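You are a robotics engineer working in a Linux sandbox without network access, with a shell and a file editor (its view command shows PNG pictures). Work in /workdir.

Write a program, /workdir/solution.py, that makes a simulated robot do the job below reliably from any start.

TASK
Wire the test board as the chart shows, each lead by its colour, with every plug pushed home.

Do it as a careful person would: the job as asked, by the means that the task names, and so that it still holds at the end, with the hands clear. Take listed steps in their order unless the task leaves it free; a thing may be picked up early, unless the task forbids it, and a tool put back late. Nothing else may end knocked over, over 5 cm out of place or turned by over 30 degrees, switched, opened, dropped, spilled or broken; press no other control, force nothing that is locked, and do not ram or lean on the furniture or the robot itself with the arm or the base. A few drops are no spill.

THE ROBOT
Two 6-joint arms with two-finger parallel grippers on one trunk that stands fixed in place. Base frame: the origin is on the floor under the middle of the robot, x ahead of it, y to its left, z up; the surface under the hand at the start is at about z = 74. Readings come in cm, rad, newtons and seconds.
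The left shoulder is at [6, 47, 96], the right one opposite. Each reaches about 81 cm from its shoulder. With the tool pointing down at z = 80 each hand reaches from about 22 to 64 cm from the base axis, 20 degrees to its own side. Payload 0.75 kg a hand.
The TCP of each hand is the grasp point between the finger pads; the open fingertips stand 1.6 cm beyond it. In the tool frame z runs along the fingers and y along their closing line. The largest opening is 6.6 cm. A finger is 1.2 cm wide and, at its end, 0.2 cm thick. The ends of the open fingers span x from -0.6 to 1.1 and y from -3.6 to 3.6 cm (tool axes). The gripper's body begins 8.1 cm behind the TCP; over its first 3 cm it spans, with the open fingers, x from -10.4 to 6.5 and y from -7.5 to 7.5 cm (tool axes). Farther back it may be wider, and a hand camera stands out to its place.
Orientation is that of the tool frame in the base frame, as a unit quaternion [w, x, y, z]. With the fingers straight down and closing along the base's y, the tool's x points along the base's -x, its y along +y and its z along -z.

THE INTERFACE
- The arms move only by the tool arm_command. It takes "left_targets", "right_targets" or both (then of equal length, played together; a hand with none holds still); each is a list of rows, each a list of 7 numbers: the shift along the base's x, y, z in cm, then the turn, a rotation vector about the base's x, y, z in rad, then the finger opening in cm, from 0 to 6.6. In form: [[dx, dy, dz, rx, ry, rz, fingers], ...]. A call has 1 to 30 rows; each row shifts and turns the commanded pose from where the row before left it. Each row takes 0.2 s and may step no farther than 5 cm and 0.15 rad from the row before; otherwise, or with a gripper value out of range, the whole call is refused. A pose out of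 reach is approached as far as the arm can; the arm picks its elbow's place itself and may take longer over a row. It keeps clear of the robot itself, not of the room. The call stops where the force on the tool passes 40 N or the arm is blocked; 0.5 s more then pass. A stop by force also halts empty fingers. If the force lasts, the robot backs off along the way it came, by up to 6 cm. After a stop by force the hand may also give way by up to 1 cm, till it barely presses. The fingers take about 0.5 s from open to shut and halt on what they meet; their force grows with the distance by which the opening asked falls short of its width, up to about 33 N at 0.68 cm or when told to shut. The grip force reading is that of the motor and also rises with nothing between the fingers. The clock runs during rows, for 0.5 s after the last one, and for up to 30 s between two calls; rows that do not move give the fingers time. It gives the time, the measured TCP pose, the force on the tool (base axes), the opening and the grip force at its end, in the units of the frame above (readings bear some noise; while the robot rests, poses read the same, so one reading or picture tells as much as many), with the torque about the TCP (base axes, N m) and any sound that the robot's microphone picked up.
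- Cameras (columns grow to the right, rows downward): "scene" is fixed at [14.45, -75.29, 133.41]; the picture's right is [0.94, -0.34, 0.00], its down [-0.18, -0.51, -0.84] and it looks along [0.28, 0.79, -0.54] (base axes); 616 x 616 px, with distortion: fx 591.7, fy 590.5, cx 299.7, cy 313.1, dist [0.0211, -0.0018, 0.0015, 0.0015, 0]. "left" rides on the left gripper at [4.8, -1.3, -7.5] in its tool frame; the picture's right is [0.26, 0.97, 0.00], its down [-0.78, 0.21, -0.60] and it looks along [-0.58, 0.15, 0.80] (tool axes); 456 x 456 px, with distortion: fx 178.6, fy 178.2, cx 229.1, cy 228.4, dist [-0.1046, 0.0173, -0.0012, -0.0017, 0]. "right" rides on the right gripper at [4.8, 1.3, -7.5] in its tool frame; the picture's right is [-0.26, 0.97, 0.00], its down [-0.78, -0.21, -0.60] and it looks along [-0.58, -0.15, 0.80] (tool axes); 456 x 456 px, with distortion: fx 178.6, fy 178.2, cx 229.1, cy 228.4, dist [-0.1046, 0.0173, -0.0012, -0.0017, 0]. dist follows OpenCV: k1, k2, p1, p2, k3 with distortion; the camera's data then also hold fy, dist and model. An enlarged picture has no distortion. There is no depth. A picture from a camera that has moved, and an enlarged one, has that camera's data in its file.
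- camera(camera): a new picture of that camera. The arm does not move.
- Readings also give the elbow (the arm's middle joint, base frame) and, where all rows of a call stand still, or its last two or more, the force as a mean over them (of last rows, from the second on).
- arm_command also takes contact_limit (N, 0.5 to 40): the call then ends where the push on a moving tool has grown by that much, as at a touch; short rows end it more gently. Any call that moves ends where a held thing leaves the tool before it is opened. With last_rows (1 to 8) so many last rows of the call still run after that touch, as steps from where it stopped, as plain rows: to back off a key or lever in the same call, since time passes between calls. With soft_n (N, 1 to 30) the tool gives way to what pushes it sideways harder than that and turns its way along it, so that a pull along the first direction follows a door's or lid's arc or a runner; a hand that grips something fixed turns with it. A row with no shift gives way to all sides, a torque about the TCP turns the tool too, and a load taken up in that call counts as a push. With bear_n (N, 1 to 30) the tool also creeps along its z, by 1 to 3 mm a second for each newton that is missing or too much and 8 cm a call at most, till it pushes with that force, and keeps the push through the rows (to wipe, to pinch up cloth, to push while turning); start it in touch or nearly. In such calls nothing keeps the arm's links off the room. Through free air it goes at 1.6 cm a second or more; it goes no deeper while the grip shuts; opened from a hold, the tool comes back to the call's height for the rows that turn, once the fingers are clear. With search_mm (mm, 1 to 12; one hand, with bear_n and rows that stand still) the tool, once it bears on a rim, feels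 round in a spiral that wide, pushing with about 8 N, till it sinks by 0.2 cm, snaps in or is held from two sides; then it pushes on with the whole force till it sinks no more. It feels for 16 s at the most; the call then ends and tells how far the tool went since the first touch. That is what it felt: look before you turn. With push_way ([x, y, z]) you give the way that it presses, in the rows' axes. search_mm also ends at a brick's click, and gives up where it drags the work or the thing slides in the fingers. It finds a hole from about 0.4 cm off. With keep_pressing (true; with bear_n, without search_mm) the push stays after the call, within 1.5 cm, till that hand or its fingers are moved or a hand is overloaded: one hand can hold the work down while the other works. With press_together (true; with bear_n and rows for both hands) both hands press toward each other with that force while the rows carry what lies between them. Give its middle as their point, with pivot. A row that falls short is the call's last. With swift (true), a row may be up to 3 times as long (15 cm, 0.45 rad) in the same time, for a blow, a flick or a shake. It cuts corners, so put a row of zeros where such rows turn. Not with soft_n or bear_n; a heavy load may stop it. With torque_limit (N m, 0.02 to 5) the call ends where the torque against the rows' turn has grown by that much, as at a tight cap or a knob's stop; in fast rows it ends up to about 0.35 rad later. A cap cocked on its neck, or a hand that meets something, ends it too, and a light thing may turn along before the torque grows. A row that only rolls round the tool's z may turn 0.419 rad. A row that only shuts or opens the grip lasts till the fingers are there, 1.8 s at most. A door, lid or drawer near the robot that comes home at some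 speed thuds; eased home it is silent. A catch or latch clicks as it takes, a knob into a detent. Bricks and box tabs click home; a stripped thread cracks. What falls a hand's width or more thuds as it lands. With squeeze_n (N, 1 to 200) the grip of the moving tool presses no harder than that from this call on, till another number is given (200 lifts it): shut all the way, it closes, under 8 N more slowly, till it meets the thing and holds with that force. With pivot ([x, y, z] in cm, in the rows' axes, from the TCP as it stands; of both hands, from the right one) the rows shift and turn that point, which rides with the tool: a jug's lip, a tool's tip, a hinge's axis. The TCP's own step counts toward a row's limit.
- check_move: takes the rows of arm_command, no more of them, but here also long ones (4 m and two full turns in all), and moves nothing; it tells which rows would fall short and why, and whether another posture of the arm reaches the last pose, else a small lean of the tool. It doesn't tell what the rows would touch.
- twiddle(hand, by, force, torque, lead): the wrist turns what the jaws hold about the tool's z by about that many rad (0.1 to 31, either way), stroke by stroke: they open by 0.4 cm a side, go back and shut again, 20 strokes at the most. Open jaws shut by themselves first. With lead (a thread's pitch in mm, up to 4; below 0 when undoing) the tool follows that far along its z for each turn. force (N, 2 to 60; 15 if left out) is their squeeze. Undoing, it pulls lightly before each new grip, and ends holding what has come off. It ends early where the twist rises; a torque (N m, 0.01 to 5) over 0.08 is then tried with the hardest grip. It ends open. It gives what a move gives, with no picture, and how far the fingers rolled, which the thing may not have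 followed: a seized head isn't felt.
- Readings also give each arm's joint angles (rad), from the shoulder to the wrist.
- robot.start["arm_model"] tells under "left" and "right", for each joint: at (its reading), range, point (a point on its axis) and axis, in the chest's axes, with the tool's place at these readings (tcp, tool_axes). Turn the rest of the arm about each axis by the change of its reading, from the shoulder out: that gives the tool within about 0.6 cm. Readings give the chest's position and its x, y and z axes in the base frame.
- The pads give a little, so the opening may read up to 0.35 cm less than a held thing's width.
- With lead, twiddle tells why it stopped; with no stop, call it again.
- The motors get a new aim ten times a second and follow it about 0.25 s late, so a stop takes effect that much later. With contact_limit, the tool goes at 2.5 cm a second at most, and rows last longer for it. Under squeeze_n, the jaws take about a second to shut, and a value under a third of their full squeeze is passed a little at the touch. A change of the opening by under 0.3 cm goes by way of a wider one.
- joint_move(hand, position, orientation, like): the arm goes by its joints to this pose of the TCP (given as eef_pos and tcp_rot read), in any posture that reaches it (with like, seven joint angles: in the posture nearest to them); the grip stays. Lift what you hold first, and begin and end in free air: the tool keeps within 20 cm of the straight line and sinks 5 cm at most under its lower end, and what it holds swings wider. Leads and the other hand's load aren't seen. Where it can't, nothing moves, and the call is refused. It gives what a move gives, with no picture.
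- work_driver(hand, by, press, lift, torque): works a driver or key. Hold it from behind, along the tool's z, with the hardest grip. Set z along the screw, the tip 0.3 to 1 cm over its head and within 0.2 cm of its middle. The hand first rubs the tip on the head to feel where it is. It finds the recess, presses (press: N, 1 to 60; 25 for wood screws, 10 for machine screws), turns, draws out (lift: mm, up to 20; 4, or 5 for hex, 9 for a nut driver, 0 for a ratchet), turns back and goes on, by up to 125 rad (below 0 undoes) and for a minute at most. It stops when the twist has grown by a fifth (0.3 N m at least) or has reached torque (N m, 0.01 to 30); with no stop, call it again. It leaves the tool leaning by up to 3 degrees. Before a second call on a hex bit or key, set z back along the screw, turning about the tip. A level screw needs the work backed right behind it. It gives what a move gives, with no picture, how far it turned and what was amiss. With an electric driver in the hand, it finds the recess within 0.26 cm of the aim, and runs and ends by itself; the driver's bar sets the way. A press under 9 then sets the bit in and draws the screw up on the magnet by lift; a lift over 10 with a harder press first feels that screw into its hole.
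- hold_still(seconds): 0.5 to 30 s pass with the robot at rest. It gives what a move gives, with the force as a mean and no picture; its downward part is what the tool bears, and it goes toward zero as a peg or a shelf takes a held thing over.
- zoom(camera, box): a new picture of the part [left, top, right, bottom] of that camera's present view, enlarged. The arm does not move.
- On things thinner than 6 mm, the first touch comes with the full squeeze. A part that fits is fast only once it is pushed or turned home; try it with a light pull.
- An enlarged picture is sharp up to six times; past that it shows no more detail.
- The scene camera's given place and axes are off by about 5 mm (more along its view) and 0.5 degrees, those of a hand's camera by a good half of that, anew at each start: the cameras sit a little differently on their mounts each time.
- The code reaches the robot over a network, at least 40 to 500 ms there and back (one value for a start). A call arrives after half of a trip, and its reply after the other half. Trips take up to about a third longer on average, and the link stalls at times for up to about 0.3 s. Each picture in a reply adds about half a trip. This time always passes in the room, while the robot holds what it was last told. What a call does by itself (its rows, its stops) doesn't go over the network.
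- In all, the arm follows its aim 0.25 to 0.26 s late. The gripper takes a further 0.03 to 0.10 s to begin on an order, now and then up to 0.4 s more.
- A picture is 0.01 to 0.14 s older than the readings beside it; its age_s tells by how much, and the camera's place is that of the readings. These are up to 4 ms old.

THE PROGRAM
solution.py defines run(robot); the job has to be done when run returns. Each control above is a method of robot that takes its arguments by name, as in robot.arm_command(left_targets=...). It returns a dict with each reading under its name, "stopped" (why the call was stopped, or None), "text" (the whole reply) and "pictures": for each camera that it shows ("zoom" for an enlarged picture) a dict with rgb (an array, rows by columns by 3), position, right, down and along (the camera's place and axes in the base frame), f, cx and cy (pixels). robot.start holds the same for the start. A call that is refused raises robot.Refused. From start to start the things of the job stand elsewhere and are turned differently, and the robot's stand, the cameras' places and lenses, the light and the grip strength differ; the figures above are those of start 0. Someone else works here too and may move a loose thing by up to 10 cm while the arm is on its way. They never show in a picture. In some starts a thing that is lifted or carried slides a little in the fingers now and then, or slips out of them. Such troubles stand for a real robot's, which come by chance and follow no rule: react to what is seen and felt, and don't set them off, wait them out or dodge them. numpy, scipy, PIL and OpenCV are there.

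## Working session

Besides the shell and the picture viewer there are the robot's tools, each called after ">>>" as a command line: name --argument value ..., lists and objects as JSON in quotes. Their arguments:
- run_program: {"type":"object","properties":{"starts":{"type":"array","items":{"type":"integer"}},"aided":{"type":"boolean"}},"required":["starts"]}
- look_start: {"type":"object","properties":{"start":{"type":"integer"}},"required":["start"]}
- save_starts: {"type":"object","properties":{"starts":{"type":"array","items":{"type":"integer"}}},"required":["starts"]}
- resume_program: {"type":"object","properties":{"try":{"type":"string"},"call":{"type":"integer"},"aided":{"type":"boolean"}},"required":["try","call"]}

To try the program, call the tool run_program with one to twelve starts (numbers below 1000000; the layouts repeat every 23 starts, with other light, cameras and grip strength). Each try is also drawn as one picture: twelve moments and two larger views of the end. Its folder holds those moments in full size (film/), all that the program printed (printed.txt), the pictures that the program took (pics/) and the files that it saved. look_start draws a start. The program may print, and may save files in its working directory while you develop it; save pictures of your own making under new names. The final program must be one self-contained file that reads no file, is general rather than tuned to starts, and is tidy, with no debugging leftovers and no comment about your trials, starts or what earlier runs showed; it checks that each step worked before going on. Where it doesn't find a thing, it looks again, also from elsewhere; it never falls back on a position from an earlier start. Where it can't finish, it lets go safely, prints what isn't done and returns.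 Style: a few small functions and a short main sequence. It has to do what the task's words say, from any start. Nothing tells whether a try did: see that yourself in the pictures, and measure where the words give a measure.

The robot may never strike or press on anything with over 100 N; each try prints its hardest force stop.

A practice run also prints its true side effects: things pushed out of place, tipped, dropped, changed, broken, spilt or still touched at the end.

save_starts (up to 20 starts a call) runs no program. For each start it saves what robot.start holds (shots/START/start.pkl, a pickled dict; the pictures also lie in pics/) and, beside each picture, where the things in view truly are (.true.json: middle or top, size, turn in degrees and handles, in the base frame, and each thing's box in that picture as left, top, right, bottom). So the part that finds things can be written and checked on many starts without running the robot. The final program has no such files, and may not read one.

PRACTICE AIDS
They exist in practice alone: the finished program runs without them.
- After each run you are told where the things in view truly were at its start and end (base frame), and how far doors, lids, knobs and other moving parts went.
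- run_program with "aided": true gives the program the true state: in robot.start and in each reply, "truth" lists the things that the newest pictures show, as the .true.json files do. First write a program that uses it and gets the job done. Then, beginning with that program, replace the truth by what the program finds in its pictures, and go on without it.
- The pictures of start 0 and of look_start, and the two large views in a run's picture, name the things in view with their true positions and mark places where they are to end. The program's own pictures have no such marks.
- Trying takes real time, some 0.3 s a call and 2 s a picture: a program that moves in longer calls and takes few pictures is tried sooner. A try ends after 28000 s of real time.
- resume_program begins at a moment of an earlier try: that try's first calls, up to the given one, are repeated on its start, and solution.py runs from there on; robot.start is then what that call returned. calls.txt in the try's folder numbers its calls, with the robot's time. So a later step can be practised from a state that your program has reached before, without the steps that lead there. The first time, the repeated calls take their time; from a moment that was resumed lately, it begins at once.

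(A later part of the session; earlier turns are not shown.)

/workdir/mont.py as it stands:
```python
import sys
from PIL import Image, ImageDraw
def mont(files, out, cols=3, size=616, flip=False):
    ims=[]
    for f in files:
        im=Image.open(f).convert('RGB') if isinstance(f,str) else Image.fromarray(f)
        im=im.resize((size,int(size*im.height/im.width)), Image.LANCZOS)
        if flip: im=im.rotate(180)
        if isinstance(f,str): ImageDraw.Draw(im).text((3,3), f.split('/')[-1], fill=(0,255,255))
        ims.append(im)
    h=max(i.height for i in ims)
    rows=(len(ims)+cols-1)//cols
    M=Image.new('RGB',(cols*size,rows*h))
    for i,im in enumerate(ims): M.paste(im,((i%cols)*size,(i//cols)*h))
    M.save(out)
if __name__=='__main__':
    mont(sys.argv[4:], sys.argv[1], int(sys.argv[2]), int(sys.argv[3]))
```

View /workdir/pics/m.png

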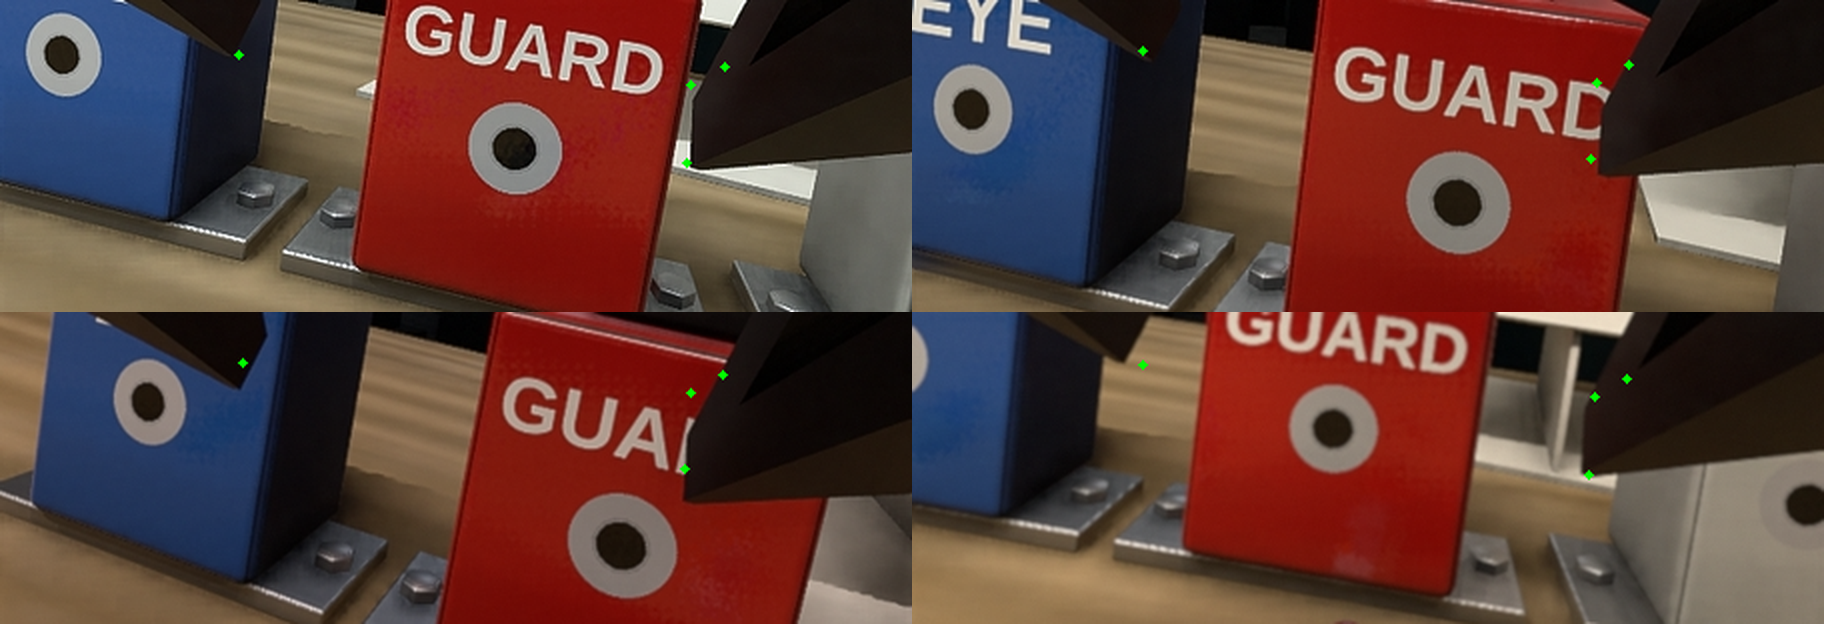

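```bash
cd /workdir && cat > wire.py <<'EOF'
"""Wire the test board. Lengths are in cm."""
import copy
import itertools

import cv2
import numpy as np
from scipy.ndimage import map_coordinates
from scipy.optimize import least_squares
from scipy.spatial.transform import Rotation

SOCKETS = {'EYE': 30, 'GUARD': 18.5, '1': 7.5, '2': 2.5, '3': -2.5, '4': -7.5, 'VALVE': -18.5, 'LAMP': -30}
SOCKET_Z, HOLE_R, RING_R = 4.17, 0.5, 1.05
FACES = [(30, 3.38), (18.5, 3.38), (0, 9.9), (-18.5, 3.38), (-30, 3.38)]
FACE_BOTTOM = 0.53
PLUG_R = 0.7
TINTS = {'green': (-1.0, -0.28), 'purple': (0.3, 1.0), 'orange': (0.43, -0.8), 'white': (-0.14, 0.25)}
X, Y, Z = np.eye(3)
CELL = 0.125


def trace(*a):
    pass


class Trouble(Exception):
    """A step did not work."""


# ---------------------------------------------------------------- geometry

def unit(v):
    return v / (np.linalg.norm(v, axis=-1, keepdims=True) + 1e-12)


def turn(rotvec):
    return cv2.Rodrigues(np.asarray(rotvec, float))[0]


def pose(place, axes):
    T = np.eye(4)
    T[:3, :3], T[:3, 3] = axes, place
    return T


def nudged(T, step):
    """T shifted by step[:3] and turned about its own origin by step[3:]."""
    return pose(T[:3, 3] + step[:3], turn(step[3:]) @ T[:3, :3])


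def step_between(A, B):
    return np.r_[B[:3, 3] - A[:3, 3], Rotation.from_matrix(B[:3, :3] @ A[:3, :3].T).as_rotvec()]


def shifted(T, shift):
    return pose(T[:3, 3] + shift, T[:3, :3])


def stance(tilt, heading=0.0, roll=0.0):
    """Tool axes with the fingers leaning ahead by tilt, rolled about a level heading (degrees)."""
    lean = Rotation.from_euler('yxz', [-tilt, roll, heading], degrees=True).as_matrix()
    return lean @ np.diag([-1.0, 1, -1])


def socket(name):
    return np.array([0, SOCKETS[name], SOCKET_Z])


# ---------------------------------------------------------------- pictures

class View:
    """An undistorted picture with its camera's pose."""

    def __init__(self, picture):
        axes = np.array([picture[k] for k in ('right', 'down', 'along')], float).T
        self.T = pose(picture['position'], Rotation.from_matrix(axes).as_matrix())
        self.rgb, self.f = picture['rgb'], picture['f']
        self.centre = np.array([picture['cx'], picture['cy']])

    def at(self, T):
        view = copy.copy(self)
        view.T = T
        return view

    def project(self, points):
        q = (points - self.T[:3, 3]) @ self.T[:3, :3]
        return q[..., :2] / np.maximum(q[..., 2:], 0.5) * self.f + self.centre

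    def ray(self, pixel):
        return self.T[:3, :3] @ np.r_[(pixel - self.centre) / self.f, 1]

    def across(self, points, along, outward):
        """Pixels of edge points and the edge's normals in the picture."""
        at = self.project(points)
        normal = unit(self.project(points + 0.01 * along) - at)[:, ::-1] * [1, -1]
        return at, normal * np.sign(np.sum((self.project(points + 0.01 * outward) - at) * normal, 1))[:, None]


def sample(image, pixels):
    return map_coordinates(image, [pixels[..., 1], pixels[..., 0]], order=1, cval=np.nan)


def snap(image, at, normal, reach):
    """The steepest rise of image along each normal: its pixel, its size and the level there."""
    t = np.arange(-reach - 1, reach + 1.01, 0.5)
    profile = sample(image, at[:, None] + t[:, None] * normal[:, None])
    rise = np.nan_to_num(profile[:, 2:] - profile[:, :-2])
    i, k = np.clip(rise.argmax(1), 1, len(t) - 4), np.arange(len(at))
    a, b, c = rise[k, i - 1], rise[k, i], rise[k, i + 1]
    offset = t[i + 1] + 0.25 * (a - c) / np.minimum(a - 2 * b + c, -1e-6)
    peak = (b >= a) & (b >= c)
    return at + (offset * peak)[:, None] * normal, b * peak, np.nan_to_num(profile[k, i + 1])


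def dark_discs(view):
    """Pixel centres of dark ellipses on a lighter ground."""
    value = cv2.GaussianBlur(view.rgb.max(2).astype(np.float32), (0, 0), 0.6)
    ground = cv2.morphologyEx(value, cv2.MORPH_CLOSE, np.ones((31, 31), np.uint8))
    count, labels, stats, centres = cv2.connectedComponentsWithStats((value < 0.62 * ground).astype(np.uint8))
    discs = []
    for i in range(1, count):
        if 10 <= stats[i, cv2.CC_STAT_AREA] <= 900:
            spread = np.linalg.eigvalsh(np.cov(np.nonzero(labels == i), bias=True) + np.eye(2) / 12)
            if spread[1] < 7 * spread[0] and stats[i, cv2.CC_STAT_AREA] > 0.95 * 4 * np.pi * np.sqrt(spread.prod()):
                discs.append(centres[i])
    return np.array(discs).reshape(-1, 2)


def match_sockets(view, prior):
    """The camera's step from view's pose that puts the most sockets on dark discs; None without four."""
    discs, holes = dark_discs(view), np.array([socket(name) for name in SOCKETS])
    seen = lambda step: view.at(nudged(view.T, step)).project(holes)
    base, spread = seen(np.zeros(6)), np.linalg.inv(prior.T @ prior)
    slope = np.stack([(seen(1e-4 * e) - base) / 1e-4 for e in np.eye(6)], -1)
    guesses = {}
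    for pair in itertools.combinations(range(len(holes)), 2):
        A = slope[list(pair)].reshape(4, 6)
        gain = spread @ A.T @ np.linalg.inv(A @ spread @ A.T + np.eye(4))
        for two in itertools.permutations(discs, 2):
            step = gain @ (two - base[list(pair)]).ravel()
            if np.linalg.norm(prior @ step) < 6:
                apart = np.linalg.norm(seen(step)[:, None] - discs, axis=2)
                pairs = tuple((h, apart[h].argmin()) for h in np.nonzero(apart.min(1) < 0.06 * view.f)[0])
                if len(pairs) >= 4:
                    guesses[pairs] = step
    best, best_score = None, 0
    for pairs, step in guesses.items():
        h, d = np.array(pairs).T
        fit = least_squares(lambda s: np.r_[(seen(s)[h] - discs[d]).ravel() / 0.5, prior @ s], step, loss='cauchy')
        good = np.sum(np.linalg.norm(seen(fit.x)[h] - discs[d], axis=1) < 1.2)
        score = good - np.linalg.norm(prior @ fit.x) / 3
        if good >= 4 and score > best_score:
            best, best_score = fit.x, score
    return best


def board_edges(eye):
    """Points on the board's outlines as seen from eye, with the way across each toward the lighter side."""
    points, ways = [], []
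    for name in SOCKETS:
        for radius, sign, count in [(HOLE_R, 1, 20), (RING_R, -1, 28)][:1 if name.isdigit() else 2]:
            angle = np.linspace(0, 2 * np.pi, count, endpoint=False)
            out = np.c_[0 * angle, np.cos(angle), np.sin(angle)]
            points += list(socket(name) + radius * out)
            ways += list(sign * out)
    for middle, half in FACES:
        sign = -1 if middle == 0 else 1
        for y in np.arange(0.6 - half, half - 0.5, 0.4):
            points.append([0, middle + y, FACE_BOTTOM])
            ways.append(-sign * Z)
        for side in (-1, 1):
            if side * (middle + side * half - eye[1]) > -1:
                for z in np.arange(1.2, 7.8, 0.4):
                    points.append([0.1, middle + side * half, z])
                    ways.append(side * sign * Y)
    return np.array(points), np.array(ways)


def fit_board(view, prior, step):
    """Refine the camera's pose on the board's outlines: the pose, the weight of the evidence, the edges met."""
    grey = cv2.GaussianBlur(view.rgb.min(2).astype(np.float32), (0, 0), 0.7)
    points, ways = board_edges(view.T[:3, 3])
    for reach in (7, 4, 2, 1.5):
        at, normal = view.at(nudged(view.T, step)).across(points, np.cross(X, ways), ways)
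        found, rise, level = snap(grey, at, normal, reach)
        ok = rise > 3 + 0.06 * level

        def misfit(s):
            return np.sum((view.at(nudged(view.T, s)).project(points[ok]) - found[ok]) * normal[ok], 1)

        scale = 0.15 * reach + 0.15
        fit = least_squares(lambda s: np.r_[np.arcsinh(misfit(s) / scale) * scale / 0.7, prior @ s], step)
        for _ in range(3):
            weight = 1 / np.sqrt(1 + (misfit(fit.x) / scale) ** 2) / 0.7
            fit = least_squares(lambda s: np.r_[misfit(s) * weight, prior @ s], fit.x)
        step = fit.x
    trace('board', view.at(nudged(view.T, step)), found[ok], misfit(step))
    return nudged(view.T, step), fit.jac[:-6].T @ fit.jac[:-6], points[ok][np.abs(misfit(step)) < 0.8]


def tint_maps(view):
    """For each lead's colour, and for grey, how much each pixel has of it, judged against the wood."""
    level = np.log(cv2.GaussianBlur(view.rgb.astype(np.float32), (0, 0), 0.6) + 8)
    chroma = level[..., [0, 2]] - level[..., [1]]
    wood = np.all(np.abs(chroma - [0.18, -0.38]) < 0.22, axis=2) & (level[..., 1] > 3.9)
    chroma -= np.median(chroma[wood], axis=0)
    light = level[..., 1] - np.median(level[..., 1][wood])
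    ramp = lambda v, lo, hi: np.clip((v - lo) / (hi - lo), 0, 1).astype(np.float32)
    maps = {}
    for colour, tint in TINTS.items():
        way, size = unit(np.array(tint)), np.linalg.norm(tint)
        along, aside = chroma @ way, np.abs(chroma @ [way[1], -way[0]])
        maps[colour] = ramp(along / size, 0.3, 0.6) * ramp(0.45 * np.maximum(along, 0.45) - aside, 0, 0.08)
        if colour == 'white':
            maps['grey'] = maps[colour] * ramp(along / size, 2.1, 1.7) * ramp(light, -1.2, -0.9)
            maps[colour] = maps['grey'] * ramp(light, -0.35, 0.05)
    return maps


def plug_kernels(heading):
    """Masks, seen from above, of a plug's body, metal head, tail and the free strips beside it."""
    u, v = np.meshgrid(*[np.arange(-28, 29) * CELL] * 2, indexing='ij')
    along, aside = u * np.cos(heading) + v * np.sin(heading), np.abs(v * np.cos(heading) - u * np.sin(heading))

    def box(back, front, inner, outer):
        mask = np.prod([np.clip(d / CELL + 0.5, 0, 1) for d in (along - back, front - along, aside - inner, outer - aside)], 0)
        return (mask / mask.sum()).astype(np.float32)

    return box(-1.15, 1.15, -1, 0.65), box(1.4, 2.6, -1, 0.35), box(-3.2, -1.4, -1, 0.2), box(-2.6, 2, 0.95, 1.4)


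def find_plugs(view, colour, low, high):
    """Plugs of that colour that lie on the table between two corners: (x, y, heading, score), best first."""
    xs, ys = np.meshgrid(np.arange(low[0], high[0], CELL), np.arange(low[1], high[1], CELL), indexing='ij')
    pixels = view.project(np.dstack([xs, ys, 0 * xs + PLUG_R])).astype(np.float32)
    maps = tint_maps(view)
    own, grey = (cv2.remap(maps[k], pixels[..., 0], pixels[..., 1], cv2.INTER_LINEAR) for k in (colour, 'grey'))
    best, headings = np.zeros(xs.shape, np.float32), np.zeros(xs.shape)
    for heading in np.radians(np.arange(-180, 180, 5)):
        body, head, tail, flank = plug_kernels(heading)
        score = cv2.filter2D(own, -1, body + 0.4 * tail - 0.5 * flank - 0.25 * head, borderType=cv2.BORDER_CONSTANT)
        score += cv2.filter2D(grey, -1, 0.4 * head, borderType=cv2.BORDER_CONSTANT)
        headings[score > best] = heading
        best = np.maximum(best, score)
    plugs = []
    while best.max() > 1.1:
        i = np.unravel_index(best.argmax(), best.shape)
        plugs.append(np.array([xs[i], ys[i], headings[i], best[i]]))
        middle = plugs[-1][:2] - 1.2 * np.array([np.cos(headings[i]), np.sin(headings[i])])
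        best[(np.hypot(xs - xs[i], ys - ys[i]) < 1.3) | (np.hypot(xs - middle[0], ys - middle[1]) < 1.3)] = 0
    return plugs


# ---------------------------------------------------------------- arms

class Arm:
    """One arm. Its poses are true ones in the board's frame; its errors are learnt from pictures of the board."""

    JOINTS = [0, 1, 3, 4, 5, 6]
    STICK = np.array([4, 20, 10, 3, 3, 1]) * 1e-3
    DOUBT = np.r_[[0.06] * 6, 10, 10, 0.5, [0.25] * 3, [0.005] * 3]
    SCATTER = np.diag(np.r_[[0.15] * 3, [0.006] * 3]) ** 2

    def __init__(self, robot, name):
        self.robot, self.name, self.side = robot, name, 1 if name == 'left' else -1
        self.model, self.chest = robot.start['arm_model'][name], np.array(robot.start['chest position'])
        self.errors = np.zeros(15)
        self.spread = np.diag(self.DOUBT ** 2)
        self.sightings = []
        self.take(robot.start)
        self.aim, self.opening, self.slack = self.read, self.gap, np.zeros(6)

    def take(self, reply):
        self.reply = reply
        self.read = pose(reply[self.name + '_eef_pos'], Rotation.from_quat(np.roll(reply[self.name + '_tcp_rot'], -1)).as_matrix())
        self.angles = np.array(reply[self.name + '_joint angles'])[self.JOINTS]
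        self.gap = reply[self.name + '_finger_gap']

    def chain(self, angles):
        """The hand's displacement from the model's posture, and each joint's point and axis."""
        T, points, axes = np.eye(4), [], []
        for j, angle in zip(self.JOINTS, angles):
            points.append(T[:3, :3] @ (self.chest + self.model['point'][j]) + T[:3, 3])
            axes.append(unit(T[:3, :3] @ self.model['axis'][j]))
            R = turn(axes[-1] * (angle - self.model['at'][j]))
            T = pose(points[-1] - R @ points[-1], R) @ T
        return T, np.array(points), np.array(axes)

    def jacobian(self, angles, place):
        _, points, axes = self.chain(angles)
        return np.vstack([np.cross(axes, place - points).T, axes.T])

    def to_board(self, angles):
        """The transform from what the motors read at these angles to the truth in the board's frame."""
        return shifted(self.chain(angles + self.errors[:6])[0] @ np.linalg.inv(self.chain(angles)[0]), -self.errors[6:9])

    @property
    def here(self):
        return self.to_board(self.angles) @ self.read

    def camera(self, angles, read):
        """The camera's pose by the error model, and how it changes with the errors."""
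        T = self.to_board(angles) @ read @ pose(self.errors[9:12], turn(self.errors[12:]))
        joints = self.jacobian(angles + self.errors[:6], T[:3, 3] + self.errors[6:9])
        return T, np.hstack([joints, -np.eye(6, 3), np.kron(np.eye(2), T[:3, :3])])

    def learn(self, read, seen, evidence):
        """Add a sighting of the board and fit the errors to all of them."""
        self.sightings.append((self.angles, read, seen, np.linalg.solve(np.eye(6) + evidence @ self.SCATTER, evidence)))
        for _ in range(2):
            H, g = np.diag(self.DOUBT ** -2), (self.guess - self.errors) * self.DOUBT ** -2
            for angles, read, seen, weight in self.sightings:
                T, A = self.camera(angles, read)
                miss = step_between(T, seen)
                weight = weight / (1 + miss @ weight @ miss / 30) if len(self.sightings) > 4 else weight
                H, g = H + A.T @ weight @ A, g + A.T @ weight @ miss
            self.spread = np.linalg.inv(H)
            self.errors = self.errors + self.spread @ g

    def look(self, box):
        """A picture, placed by the error model, and the inverse root of that place's spread."""
        view = View(self.robot.zoom(camera=self.name, box=box)['pictures']['zoom'])
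        view.read = view.T
        view.T, A = self.camera(self.angles, view.read)
        return view, np.linalg.inv(np.linalg.cholesky(A @ self.spread @ A.T + self.SCATTER))

    def play(self, aims, opening=None, **options):
        """Send the commanded pose through these poses, a row each."""
        self.opening = self.opening if opening is None else opening
        for first in range(0, len(aims), 30):
            part = aims[first:first + 30]
            rows = [[*map(float, step_between(a, b)), float(self.opening)] for a, b in zip([self.aim] + part, part)]
            self.take(self.robot.arm_command(**{self.name + '_targets': rows}, **options))
            self.aim = self.read if self.reply['stopped'] else part[-1]
            if self.reply['stopped']:
                break
        return self.reply['stopped']

    def line(self, start, goal, pace):
        step = step_between(start, goal)
        count = int(np.ceil(max(np.linalg.norm(step[:3]) / pace, np.linalg.norm(step[3:]) / 0.1, 1)))
        return [nudged(start, step * (i + 1) / count) for i in range(count)]

    def solve(self, goal):
        """The joint readings and the read pose at which the hand truly has the pose goal."""
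        angles, tool = self.angles + self.errors[:6], np.linalg.inv(self.chain(self.angles)[0]) @ self.read
        for target in self.line(self.here, goal, 4) + [goal] * 2:
            for _ in range(2):
                T = self.chain(angles)[0] @ tool
                J = self.jacobian(angles, T[:3, 3])
                miss = step_between(T, shifted(target, self.errors[6:9]))
                scale = np.r_[1, 1, 1, 30, 30, 30]
                angles = angles + np.linalg.solve((J.T * scale ** 2) @ J + 0.05 * np.eye(6), (J.T * scale ** 2) @ miss)
        angles = angles - self.errors[:6]
        return angles, np.linalg.inv(self.to_board(angles)) @ goal

    def move(self, *goals, pace=2.5, opening=None, **options):
        """Go through these poses in straight lines."""
        aims = [self.aim]
        for goal in goals:
            aims += self.line(aims[-1], self.solve(goal)[1], pace)
        before = self.angles
        stopped = self.play(aims[1:], opening, **options)
        self.note_slack(np.zeros(6), before)
        return stopped

    def lag(self):
        """How far each joint's command is ahead of it."""
        return np.linalg.solve(self.jacobian(self.angles, self.read[:3, 3]), step_between(self.read, self.aim))

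    def note_slack(self, asked, before):
        """Update the middle of the band of lags within which each joint sticks."""
        moved, lag = self.angles - before, self.lag()
        stuck = np.clip(self.slack + 0.3 * self.STICK * np.sign(asked), lag - self.STICK, lag + self.STICK)
        self.slack = np.where(np.abs(moved) > 0.0025, lag - self.STICK * np.sign(moved), stuck)

    def creep(self, goal, pace=0.5, **options):
        """One short move to goal in which each joint is first pressed to the point of slipping."""
        J = self.jacobian(self.angles, self.read[:3, 3])
        wanted = step_between(self.read, np.linalg.inv(self.to_board(self.angles)) @ goal)
        asked = np.linalg.solve(J, wanted)
        asked[np.abs(asked) < 0.0007] = 0
        lag = np.where(asked != 0, self.slack + self.STICK * np.sign(asked), self.lag())
        primed = nudged(self.read, J @ lag)
        before, start = self.angles, self.read
        stopped = self.play(self.line(self.aim, primed, 1.5) + self.line(primed, nudged(primed, wanted), pace), **options)
        self.note_slack(asked, self.angles - np.linalg.solve(J, step_between(start, self.read)))
        trace('creep', self.name, asked, step_between(self.here, goal))
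        return stopped

    def settle(self, goal, within=0.1):
        """Creep until the hand is that near goal."""
        for _ in range(6):
            miss = step_between(self.here, goal)
            if np.linalg.norm(miss[:3]) < within and np.linalg.norm(miss[3:]) < 0.015:
                break
            self.creep(goal)


# ---------------------------------------------------------------- the job

WIDE = [48, 0, 408, 360]


def sight_board(arm, box=WIDE):
    """Take a picture, find the board in it and learn from that."""
    view, prior = arm.look(box)
    step = np.zeros(6) if len(arm.sightings) >= 4 else match_sockets(view, prior)
    if step is None:
        return None
    seen, evidence, met = fit_board(view, prior, step)
    trace('sight', arm.name, len(met), step_between(view.T, seen))
    if len(met) < 40:
        return None
    arm.learn(view.read, seen, evidence)
    return view.at(seen)


def calibrate(arm):
    s = arm.side
    arm.play(arm.line(arm.aim, pose([34, 14 * s, 94], stance(35)), 3), 6.6)
    arm.guess = np.r_[np.zeros(6), 55, 0, 74, np.zeros(6)]
    arm.errors = arm.guess.copy()
    sight_board(arm)
    for x, y, z, tilt, heading, roll in [(-17, 8, 15, 35, 0, 0), (-14, 16, 17, 30, -15, 0), (-13, 6, 14, 30, 10, -15), (-12, 20, 18, 20, -10, 0),
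                             (-6, 28, 15, 15, 0, 0), (-6, 15, 14, 15, 15, 0), (-8, 6, 13, 18, 0, -25)]:
        arm.move(pose([x, y * s, z], stance(tilt, heading * s, roll * s)))
        sight_board(arm)
EOF
cat > dev.py <<'EOF'
import pickle, numpy as np, cv2, time
np.set_printoptions(precision=2, suppress=True, linewidth=200)
class Spy:
    def __init__(s, robot, mod):
        s.r=robot; s.start=robot.start; s.Refused=robot.Refused; s.n=0; s.truth=robot.start.get('truth'); s.t=0
        s.f=open('notes.txt','w',buffering=1); s.ev=[]; mod.trace=s.trace
        pickle.dump(robot.start,open('start.pkl','wb'))
    def __getattr__(s,name):
        def call(**kw):
            r=getattr(s.r,name)(**kw); s.n+=1
            s.t=r.get('t',s.t)
            if r.get('truth'): s.truth=r['truth']
            s.last=r
            extra=[l for l in r['text'].split('\n') if not l.startswith(('left','right','chest','t:')) and 'times; it has' not in l]
            if name=='arm_command':
                h='left' if 'left_targets' in kw else 'right'
                opts={k:v for k,v in kw.items() if 'targets' not in k}
                if opts or extra or r['stopped']: s.note('  call',s.n,h,opts,'F',r[h+'_wrist_force'],'gap',r[h+'_finger_gap'],r['stopped'],extra)
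            return r
        return call
    def note(s,*a): print(f'[{s.n}|{s.t:.0f}]',*a,file=s.f)
    def trace(s,kind,*a):
        if kind in('board','plugfit','keep'):
            s.ev.append((kind,s.n,a)); return
        s.note(kind,*[(np.r_[v[:3],np.degrees(v[3:])] if isinstance(v,np.ndarray) and v.shape==(6,) else v) for v in a])
    def save(s): pickle.dump(s.ev,open('ev.pkl','wb'))
EOF
cat > solution.py <<'EOF'
import sys; sys.path.insert(0,'/workdir')
import wire, dev
from wire import *
def run(robot):
    robot=dev.Spy(robot,wire)
    try: main(robot)
    finally: robot.save()
def main(robot):
    L,R=Arm(robot,'left'),Arm(robot,'right')
    R.play(R.line(R.aim,pose([28,-30,100],stance(0)),3))
    calibrate(L)
    robot.note(np.degrees(L.errors[:6]),L.errors[6:])
    L.move(pose([-14,22,16],stance(10)))
    view,_=L.look(WIDE)
    P=find_plugs(view,'purple',(-30,0),(-2,42)); robot.note(P,[t['centre'] for t in robot.truth if 'purple plug' in t['name']])
    p=max(P[:2],key=lambda p:p[1])
    tilt=15
    def grip(p,up):
        Rm=stance(tilt,np.degrees(p[2]))
        return pose(np.r_[p[:2],PLUG_R+up]-Rm[:,2]*1.0,Rm)
    L.move(grip(p,4),opening=3.2)
    view,_=L.look([108,20,348,260])
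    P=find_plugs(view,'purple',p[:2]-6,p[:2]+6); robot.note(P); p=P[0]
    L.settle(grip(p,1.5),0.15)
    L.look([128,80,328,280])
    L.creep(grip(p,-0.8),pace=0.25,contact_limit=5)
    robot.note('touch',step_between(grip(p,0),L.here))
    L.look([128,80,328,280])
    L.play([L.aim]*4,0.0)
    robot.note('gap',L.gap,step_between(grip(p,0),L.here))
    L.look([128,80,328,280]); L.look([178,120,278,220])
    L.move(grip(p,6)); L.look([178,120,278,220]); robot.note([t for t in robot.truth if 'purple plug' in t['name']])
    for back,up in ((2,4),(2,2),(2,0),(0.6,0)):
        Rm=stance(tilt); T=pose(socket('EYE')+[-2.95-back,0,up]-Rm[:,2]*1.0,Rm)
        if up==4: L.move(T)
        L.settle(T); sight_board(L,[98,40,358,300]); L.look([168,120,288,240]); robot.note([t for t in robot.truth if 'purple plug' in t['name']])
EOF
```

```text
(no output)
```

>>> run_program --starts '[3]' --aided true

```text
start 3: the program ran to its end; ended at 67 s after 68 calls; force stops 0; side effects: none; picture: runs/007_start3/film.png
truly, at the start (base frame, cm): green lead middle [29.5, -14.2, 74.3]; green plug middle [37.5, -3.6, 74.7], turned -56.0 degrees; green plug middle [42.3, -10.8, 74.7], turned -56.0 degrees; purple lead middle [30.6, 26.0, 74.3]; purple plug middle [43.0, 30.6, 74.7], turned -89.0 degrees; purple plug middle [43.2, 22.0, 74.7], turned -89.0 degrees; white lead middle [33.3, -30.6, 74.3]; white plug middle [45.5, -25.5, 74.7], turned -86.0 degrees; white plug middle [46.1, -34.1, 74.7], turned -86.0 degrees; orange lead middle [31.3, 4.9, 74.3]; orange plug middle [42.8, 11.5, 74.7], turned -79.0 degrees; orange plug middle [44.3, 3.0, 74.7], turned -79.0 degrees; wiring chart middle [71.3, -9.2, 90.3], turned -88.0 degrees
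truly, at the end (base frame, cm): green lead middle [29.5, -14.2, 74.3]; green plug middle [37.5, -3.6, 74.7], turned -56.0 degrees; green plug middle [42.3, -10.8, 74.7], turned -56.0 degrees; purple lead middle [30.6, 26.0, 74.3]; purple plug middle [43.0, 30.6, 74.7], turned -89.0 degrees; purple plug middle [43.2, 22.0, 74.7], turned -89.0 degrees; white lead middle [33.3, -30.6, 74.3]; white plug middle [45.5, -25.5, 74.7], turned -86.0 degrees; white plug middle [46.1, -34.1, 74.7], turned -86.0 degrees; orange lead middle [31.3, 4.9, 74.3]; orange plug middle [42.8, 11.5, 74.7], turned -79.0 degrees; orange plug middle [44.3, 3.0, 74.7], turned -79.0 degrees; wiring chart middle [71.3, -9.2, 90.3], turned -88.0 degrees
```

```bash
cd /workdir && cut -c1-230 runs/007_start3/notes.txt; cat > last.py <<'EOF'
import sys,glob
from mont import mont
d=sys.argv[1]; a=int(sys.argv[2]); b=int(sys.argv[3]) if len(sys.argv)>3 else 9999
F=[f for f in sorted(glob.glob(f'runs/{d}*/pics/*.png')) if a<=int(f.split('/')[-1][:3])<=b]
cols=int(sys.argv[4]) if len(sys.argv)>4 else 4; size=int(sys.argv[5]) if len(sys.argv)>5 else 400
mont(F[:20],'pics/m.png',cols,size,flip=True); print(len(F))
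EOF
ls runs/007_start3/pics/*.png | wc -l; python3 last.py 007 22
```

```text
[3|4] sight left 244 [2.54 4.1  0.27 0.41 4.6  6.06]
[5|7] sight left 266 [ 0.06  0.17  0.23 -0.07  0.42 -0.12]
[9|10] sight left 191 [ 0.01  0.17  0.04  0.03  0.26 -0.06]
[17|18] sight left 234 [ 0.06  0.24 -0.24 -0.25 -0.05 -0.52]
[17|18] [-1.59  0.39 -1.13  5.61  3.64 -0.37] [52.63 -3.71 73.86  0.01  0.15 -0.03  0.    0.    0.  ]
[19|21] [array([-10.88,  33.62,   0.09,   1.76]), array([-10.62,  25.  ,   0.  ,   1.74])] [[43.0, 30.6, 74.7], [43.2, 22.0, 74.7]]
[21|24] [array([-10.38,  33.75,   0.  ,   1.73])]
[22|26] creep left [-0.03  0.1  -0.01 -2.53 -5.39 -2.65] [-0.74 -0.12 -0.12 -0.23  1.06 -0.46]
[23|28] creep left [ 0.   -0.01  0.01  2.28  0.1  -2.23] [ 0.12  0.11 -0.11  0.12 -0.45  0.12]
[24|29] creep left [-0.    0.    0.   -1.49 -0.52  1.46] [ 0.19 -0.26  0.23  0.04 -0.38  0.06]
[25|30] creep left [ 0.01 -0.   -0.01 -0.59  0.33  0.92] [-0.43  0.42 -0.34  0.1   0.92 -0.17]
[26|31] creep left [-0.01  0.    0.01  1.35 -0.12 -1.85] [ 0.29 -0.44  0.39 -0.17 -0.72 -0.21]
[27|33] creep left [ 0.01 -0.01 -0.01 -0.57  0.14  0.81] [-0.33  0.43 -0.32  0.1   0.4   0.67]
[29|34]   call 29 left {'contact_limit': 5} F [-0.9, -0.4, -2.0] gap 3.22 stopped in row 2 (left hand): the force on the tool changed by as much as was asked; the commanded pose now lies on the row's line, as far along as the tool
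[29|34] creep left [-0.01  0.07  0.01 -4.45 -3.75  4.94] [-0.27  0.41 -2.55  0.18  0.43  0.91]
[29|34] touch [ 0.27 -0.41  1.75 -0.   -0.01 -0.02]
[31|36] gap 0.0 [ 0.19 -0.39  1.75  0.   -0.   -0.01]
[35|37] [{'name': 'purple plug', 'centre': [43.0, 30.6, 74.7], 'size': [1.4, 1.4, 5.4], 'yaw': -89.0, 'tilt': 90, 'foot_top_z': [74.0, 75.4]}, {'name': 'purple plug', 'centre': [43.2, 22.0, 74.7], 'size': [1.4, 1.4, 5.4], 'yaw': -
[37|39] creep left [ 0.01  0.01 -0.   -0.41  0.    0.29] [ 0.01 -0.11  0.12 -0.57  0.13 -0.32]
[38|40] creep left [-0.   -0.    0.    1.12 -0.15 -1.25] [-0.15 -0.02 -0.16  0.07  0.24 -0.31]
[39|42] creep left [ 0.    0.    0.    0.13 -0.07 -0.32] [ 0.31  0.06  0.35 -0.12 -0.45  0.21]
[40|43] creep left [-0.   -0.   -0.01 -0.08  0.14  0.  ] [-0.37 -0.03 -0.38  0.32  0.35  0.09]
[41|44] creep left [ 0.01  0.    0.01 -0.51 -0.15  0.82] [ 0.31 -0.07  0.38 -0.43 -0.21  0.37]
[42|45] creep left [-0.   -0.   -0.01  0.6   0.35 -0.31] [-0.27  0.11 -0.31  0.05  0.46  0.04]
[43|45] sight left 50 [-0.09 -0.09 -0.25  0.62 -0.26 -0.65]
[44|45] [{'name': 'purple plug', 'centre': [43.0, 30.6, 74.7], 'size': [1.4, 1.4, 5.4], 'yaw': -89.0, 'tilt': 90, 'foot_top_z': [74.0, 75.4]}, {'name': 'purple plug', 'centre': [43.2, 22.0, 74.7], 'size': [1.4, 1.4, 5.4], 'yaw': -
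[45|48] creep left [-0.    0.05  0.01 -0.58 -2.76  1.01] [ 0.1  -0.35  0.23 -0.59 -0.41 -0.3 ]
[46|49] creep left [ 0.   -0.   -0.    0.49 -0.41 -0.41] [-0.43  0.43 -0.37  0.81  0.62  0.05]
[47|50] creep left [-0.    0.    0.01 -0.74  0.22  0.51] [ 0.23 -0.43  0.19 -0.34 -0.54 -0.14]
[48|51] creep left [ 0.01  0.   -0.01 -0.06 -0.19  0.28] [-0.05  0.22  0.01  0.03  0.16  0.26]
[49|52] creep left [-0.   -0.    0.    0.13  0.08 -0.08] [ 0.13 -0.22  0.05 -0.12 -0.18 -0.22]
[50|53] creep left [ 0.    0.   -0.01  0.06  0.   -0.12] [-0.    0.22 -0.06  0.08  0.04 -0.07]
[51|53] sight left 17 [-0.01  0.05  0.13  0.32 -0.01 -0.29]
[52|53] [{'name': 'purple plug', 'centre': [43.0, 30.6, 74.7], 'size': [1.4, 1.4, 5.4], 'yaw': -89.0, 'tilt': 90, 'foot_top_z': [74.0, 75.4]}, {'name': 'purple plug', 'centre': [43.2, 22.0, 74.7], 'size': [1.4, 1.4, 5.4], 'yaw': -
[53|55] creep left [-0.01  0.04  0.01 -1.26 -2.92  1.08] [-0.15 -0.37  0.23 -0.25 -0.13 -0.2 ]
[54|56] creep left [ 0.01 -0.01  0.    0.18  0.    0.12] [ 0.03  0.15 -0.12 -0.09  0.19  0.18]
[55|57] creep left [-0.    0.   -0.    0.36 -0.05 -0.35] [-0.19  0.11 -0.07  0.17  0.31 -0.03]
[56|58] creep left [ 0.   -0.    0.    0.06  0.16 -0.11] [ 0.14 -0.2   0.03 -0.11 -0.4  -0.16]
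[57|59] creep left [ 0.    0.   -0.   -0.32 -0.29  0.32] [-0.06  0.21  0.01 -0.23  0.19  0.26]
[58|60] creep left [-0.01 -0.    0.    0.58 -0.12 -0.48] [ 0.07 -0.22  0.08  0.25 -0.02 -0.48]
[59|60] sight left 12 [-0.08 -0.2  -0.07 -0.98  0.15  0.64]
[60|60] [{'name': 'purple plug', 'centre': [43.0, 30.6, 74.7], 'size': [1.4, 1.4, 5.4], 'yaw': -89.0, 'tilt': 90, 'foot_top_z': [74.0, 75.4]}, {'name': 'purple plug', 'centre': [43.2, 22.0, 74.7], 'size': [1.4, 1.4, 5.4], 'yaw': -
[61|62] creep left [-0.01  0.03 -0.06  1.15  1.87 -2.34] [-0.06  0.29 -0.15  0.09 -0.02 -0.12]
[62|63] creep left [-0.01 -0.    0.01 -0.17 -0.46 -0.2 ] [ 0.04 -0.18  0.07 -0.32 -0.33  0.49]
[63|64] creep left [ 0.   -0.    0.   -0.18 -0.31  0.89] [ 0.06  0.21 -0.29  0.1   0.24  0.42]
[64|65] creep left [-0.    0.01 -0.   -0.04  0.    0.21] [-0.23 -0.12 -0.03  0.19  0.25 -0.27]
[65|66] creep left [ 0.   -0.    0.   -0.05  0.22  0.  ] [ 0.36  0.01  0.11 -0.07 -0.47  0.06]
[66|67] creep left [-0.    0.   -0.01 -0.26 -0.12  0.11] [-0.33  0.02 -0.05 -0.23  0.49  0.14]
[67|67] sight left 9 [ 0.01 -0.05  0.04  0.07  0.04 -0.1 ]
[68|67] [{'name': 'purple plug', 'centre': [43.0, 30.6, 74.7], 'size': [1.4, 1.4, 5.4], 'yaw': -89.0, 'tilt': 90, 'foot_top_z': [74.0, 75.4]}, {'name': 'purple plug', 'centre': [43.2, 22.0, 74.7], 'size': [1.4, 1.4, 5.4], 'yaw': -
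26
15
```

View /workdir/pics/m.png

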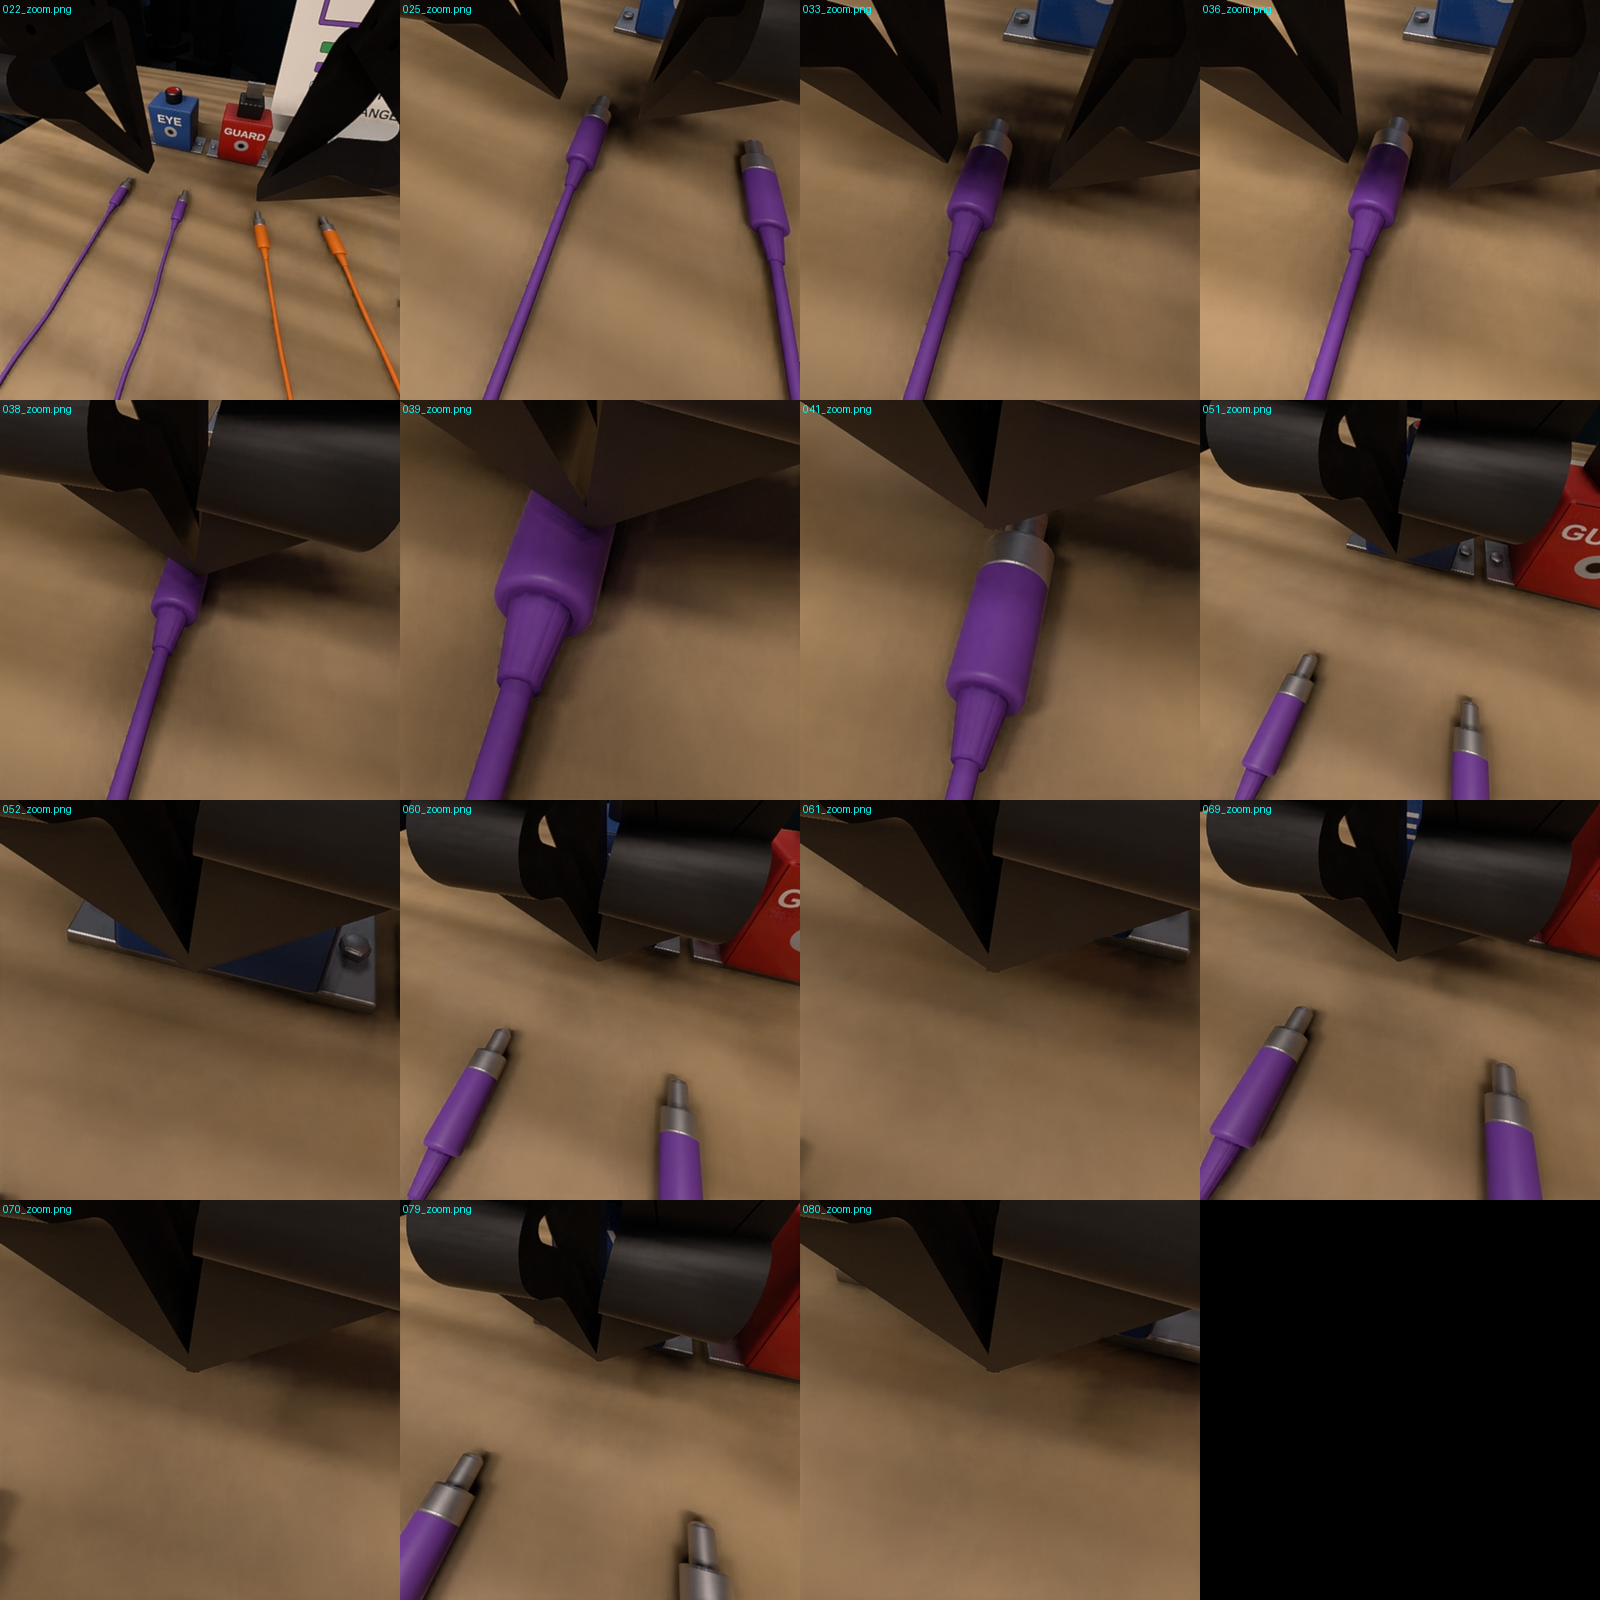

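```bash
cd /workdir && python3 - <<'EOF'
s=open('wire.py').read()
a=s.index("    def move(self"); b=s.index("# ---------------------------------------------------------------- the job")
s=s[:a]+'''    def move(self, *goals, pace=2.5, opening=None, **options):
        """Go through these poses in straight lines."""
        aims = [self.aim]
        for goal in goals:
            aims += self.line(aims[-1], self.solve(goal)[1], pace)
        before = self.solve(goals[-2])[0] if len(goals) > 1 else self.angles
        stopped = self.play(aims[1:], opening, **options)
        middle = self.lag() - self.STICK * np.clip((self.angles - before) / 0.02, -1, 1)
        self.band = middle + np.outer([-1, 1], self.STICK)
        return stopped

    def lag(self):
        """How far each joint's command is ahead of it."""
        return np.linalg.solve(self.jacobian(self.angles, self.read[:3, 3]), step_between(self.read, self.aim))

    def creep(self, goal, pace=0.5, **options):
        """One short move to goal. A joint sticks while its lag is within a band, so the lag is first set to its edge."""
        start, J = self.read, self.jacobian(self.angles, self.read[:3, 3])
        wanted = step_between(start, np.linalg.inv(self.to_board(self.angles)) @ goal)
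        asked = np.linalg.solve(J, wanted)
        edge = np.select([asked > self.FINE, asked < -self.FINE], self.band[::-1], self.lag())
        primed = nudged(start, J @ edge)
        stopped = self.play(self.line(self.aim, primed, 1.5) + self.line(primed, nudged(primed, wanted), pace), **options)
        moved, lag = np.linalg.solve(J, step_between(start, self.read)), self.lag()
        for i, way in enumerate((-1, 1)):
            slipped, stuck = way * moved > 2 * self.FINE, (way * asked > 2 * self.FINE) & (np.abs(moved) < 2 * self.FINE)
            self.band[i] = np.select([slipped, stuck], [lag, lag + 0.25 * way * self.STICK], self.band[i])
            self.band[1 - i] = np.where(slipped, lag - way * np.maximum(way * (lag - self.band[1 - i]), self.STICK), self.band[1 - i])
        trace('creep', self.name, 'ask', *[str(np.round(v * 1000).astype(int)) for v in (asked, moved, lag)], step_between(self.here, goal))
        return stopped

    def settle(self, goal, within=0.1):
        """Creep until the hand is that near goal."""
        for _ in range(6):
            miss = step_between(self.here, goal)
            if np.linalg.norm(miss[:3]) < within and np.linalg.norm(miss[3:]) < 0.015:
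                break
            self.creep(goal)


'''+s[b:]
s=s.replace("STICK = np.array([4, 20, 10, 3, 3, 1]) * 1e-3","STICK = np.array([2, 12, 6, 1.5, 1.5, 0.5]) * 1e-3\n    FINE = np.array([0.3, 0.4, 0.6, 2, 1.5, 3]) * 1e-3")
s=s.replace("self.aim, self.opening, self.slack = self.read, self.gap, np.zeros(6)","self.aim, self.opening, self.band = self.read, self.gap, np.outer([-1, 1], self.STICK)")
s=s.replace("if len(arm.sightings) >= 4 else","if arm.sightings else")
open('wire.py','w').write(s)
s=open('solution.py').read()
a=s.index("    L.move(pose([-14,22,16]")
s=s[:a]+'''    tr=lambda: robot.note([(t['centre'],t['yaw'],t['tilt']) for t in robot.truth if 'purple plug' in t['name']])
    for name,tilt,y in (('EYE',15,1),('GUARD',30,-1)):
      def pre(back,up):
        Rm=stance(tilt); return pose(socket(name)+[-2.95-back,0,up]-Rm[:,2]*1.0,Rm)
      L.move(pre(2,4),pre(0,2),opening=6.6); sight_board(L,[98,40,358,300])
      L.move(pre(3,6),pose([-14,22,16],stance(10)))
      view,_=L.look(WIDE)
      P=find_plugs(view,'purple',(-30,0),(-2,42)); robot.note(P); tr()
      p=max(P[:2],key=lambda p:p[1]*y)
      def grip(p,up):
        Rm=stance(tilt,np.degrees(p[2]))
        return pose(np.r_[p[:2],PLUG_R+up]-Rm[:,2]*1.0,Rm)
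      L.move(grip(p,4),opening=3.2)
      view,_=L.look([108,20,348,260])
      P=find_plugs(view,'purple',p[:2]-6,p[:2]+6); robot.note(P); p=P[0]
      L.settle(grip(p,1.8),0.2)
      L.creep(grip(p,-0.4),pace=0.5)
      robot.note('touch',step_between(grip(p,0),L.here))
      L.look([128,80,328,280])
      L.play([L.aim]*4,0.0)
      robot.note('gap',L.gap,step_between(grip(p,0),L.here))
      L.look([178,120,278,220])
      L.move(grip(p,7)); L.look([178,120,278,220]); tr()
      for back,up in ((1,5),(2,0),(0.6,0)):
        T=pre(back,up)
        if up>1: L.move(T)
        else: L.settle(T)
        if up>1: sight_board(L,[98,40,358,300])
        L.look([168,120,288,240]); tr()
      L.move(pre(3,0),grip(p,5),grip(p,0)); L.play([L.aim]*3,3.2); L.move(grip(p,7))
'''
open('solution.py','w').write(s)
EOF
```

```text
(no output)
```

>>> run_program --starts '[3]' --aided true

```text
start 3: the program ran to its end; ended at 88 s after 79 calls; force stops 1, the hardest at 40 N; side effects: none; picture: runs/008_start3/film.png
truly, at the start (base frame, cm): green lead middle [29.5, -14.2, 74.3]; green plug middle [37.5, -3.6, 74.7], turned -56.0 degrees; green plug middle [42.3, -10.8, 74.7], turned -56.0 degrees; purple lead middle [30.6, 26.0, 74.3]; purple plug middle [43.0, 30.6, 74.7], turned -89.0 degrees; purple plug middle [43.2, 22.0, 74.7], turned -89.0 degrees; white lead middle [33.3, -30.6, 74.3]; white plug middle [45.5, -25.5, 74.7], turned -86.0 degrees; white plug middle [46.1, -34.1, 74.7], turned -86.0 degrees; orange lead middle [31.3, 4.9, 74.3]; orange plug middle [42.8, 11.5, 74.7], turned -79.0 degrees; orange plug middle [44.3, 3.0, 74.7], turned -79.0 degrees; wiring chart middle [71.3, -9.2, 90.3], turned -88.0 degrees
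truly, at the end (base frame, cm): green lead middle [29.5, -14.2, 74.3]; green plug middle [37.5, -3.6, 74.7], turned -56.0 degrees; green plug middle [42.3, -10.8, 74.7], turned -56.0 degrees; purple lead middle [31.3, 23.8, 74.3]; purple plug middle [43.0, 31.0, 74.7], turned -71.0 degrees; purple plug middle [44.1, 21.2, 74.7], turned -86.0 degrees; white lead middle [33.3, -30.6, 74.3]; white plug middle [45.5, -25.5, 74.7], turned -86.0 degrees; white plug middle [46.1, -34.1, 74.7], turned -86.0 degrees; orange lead middle [31.3, 4.9, 74.3]; orange plug middle [42.8, 11.5, 74.7], turned -79.0 degrees; orange plug middle [44.3, 3.0, 74.7], turned -79.0 degrees; wiring chart middle [71.3, -9.2, 90.3], turned -88.0 degrees
```

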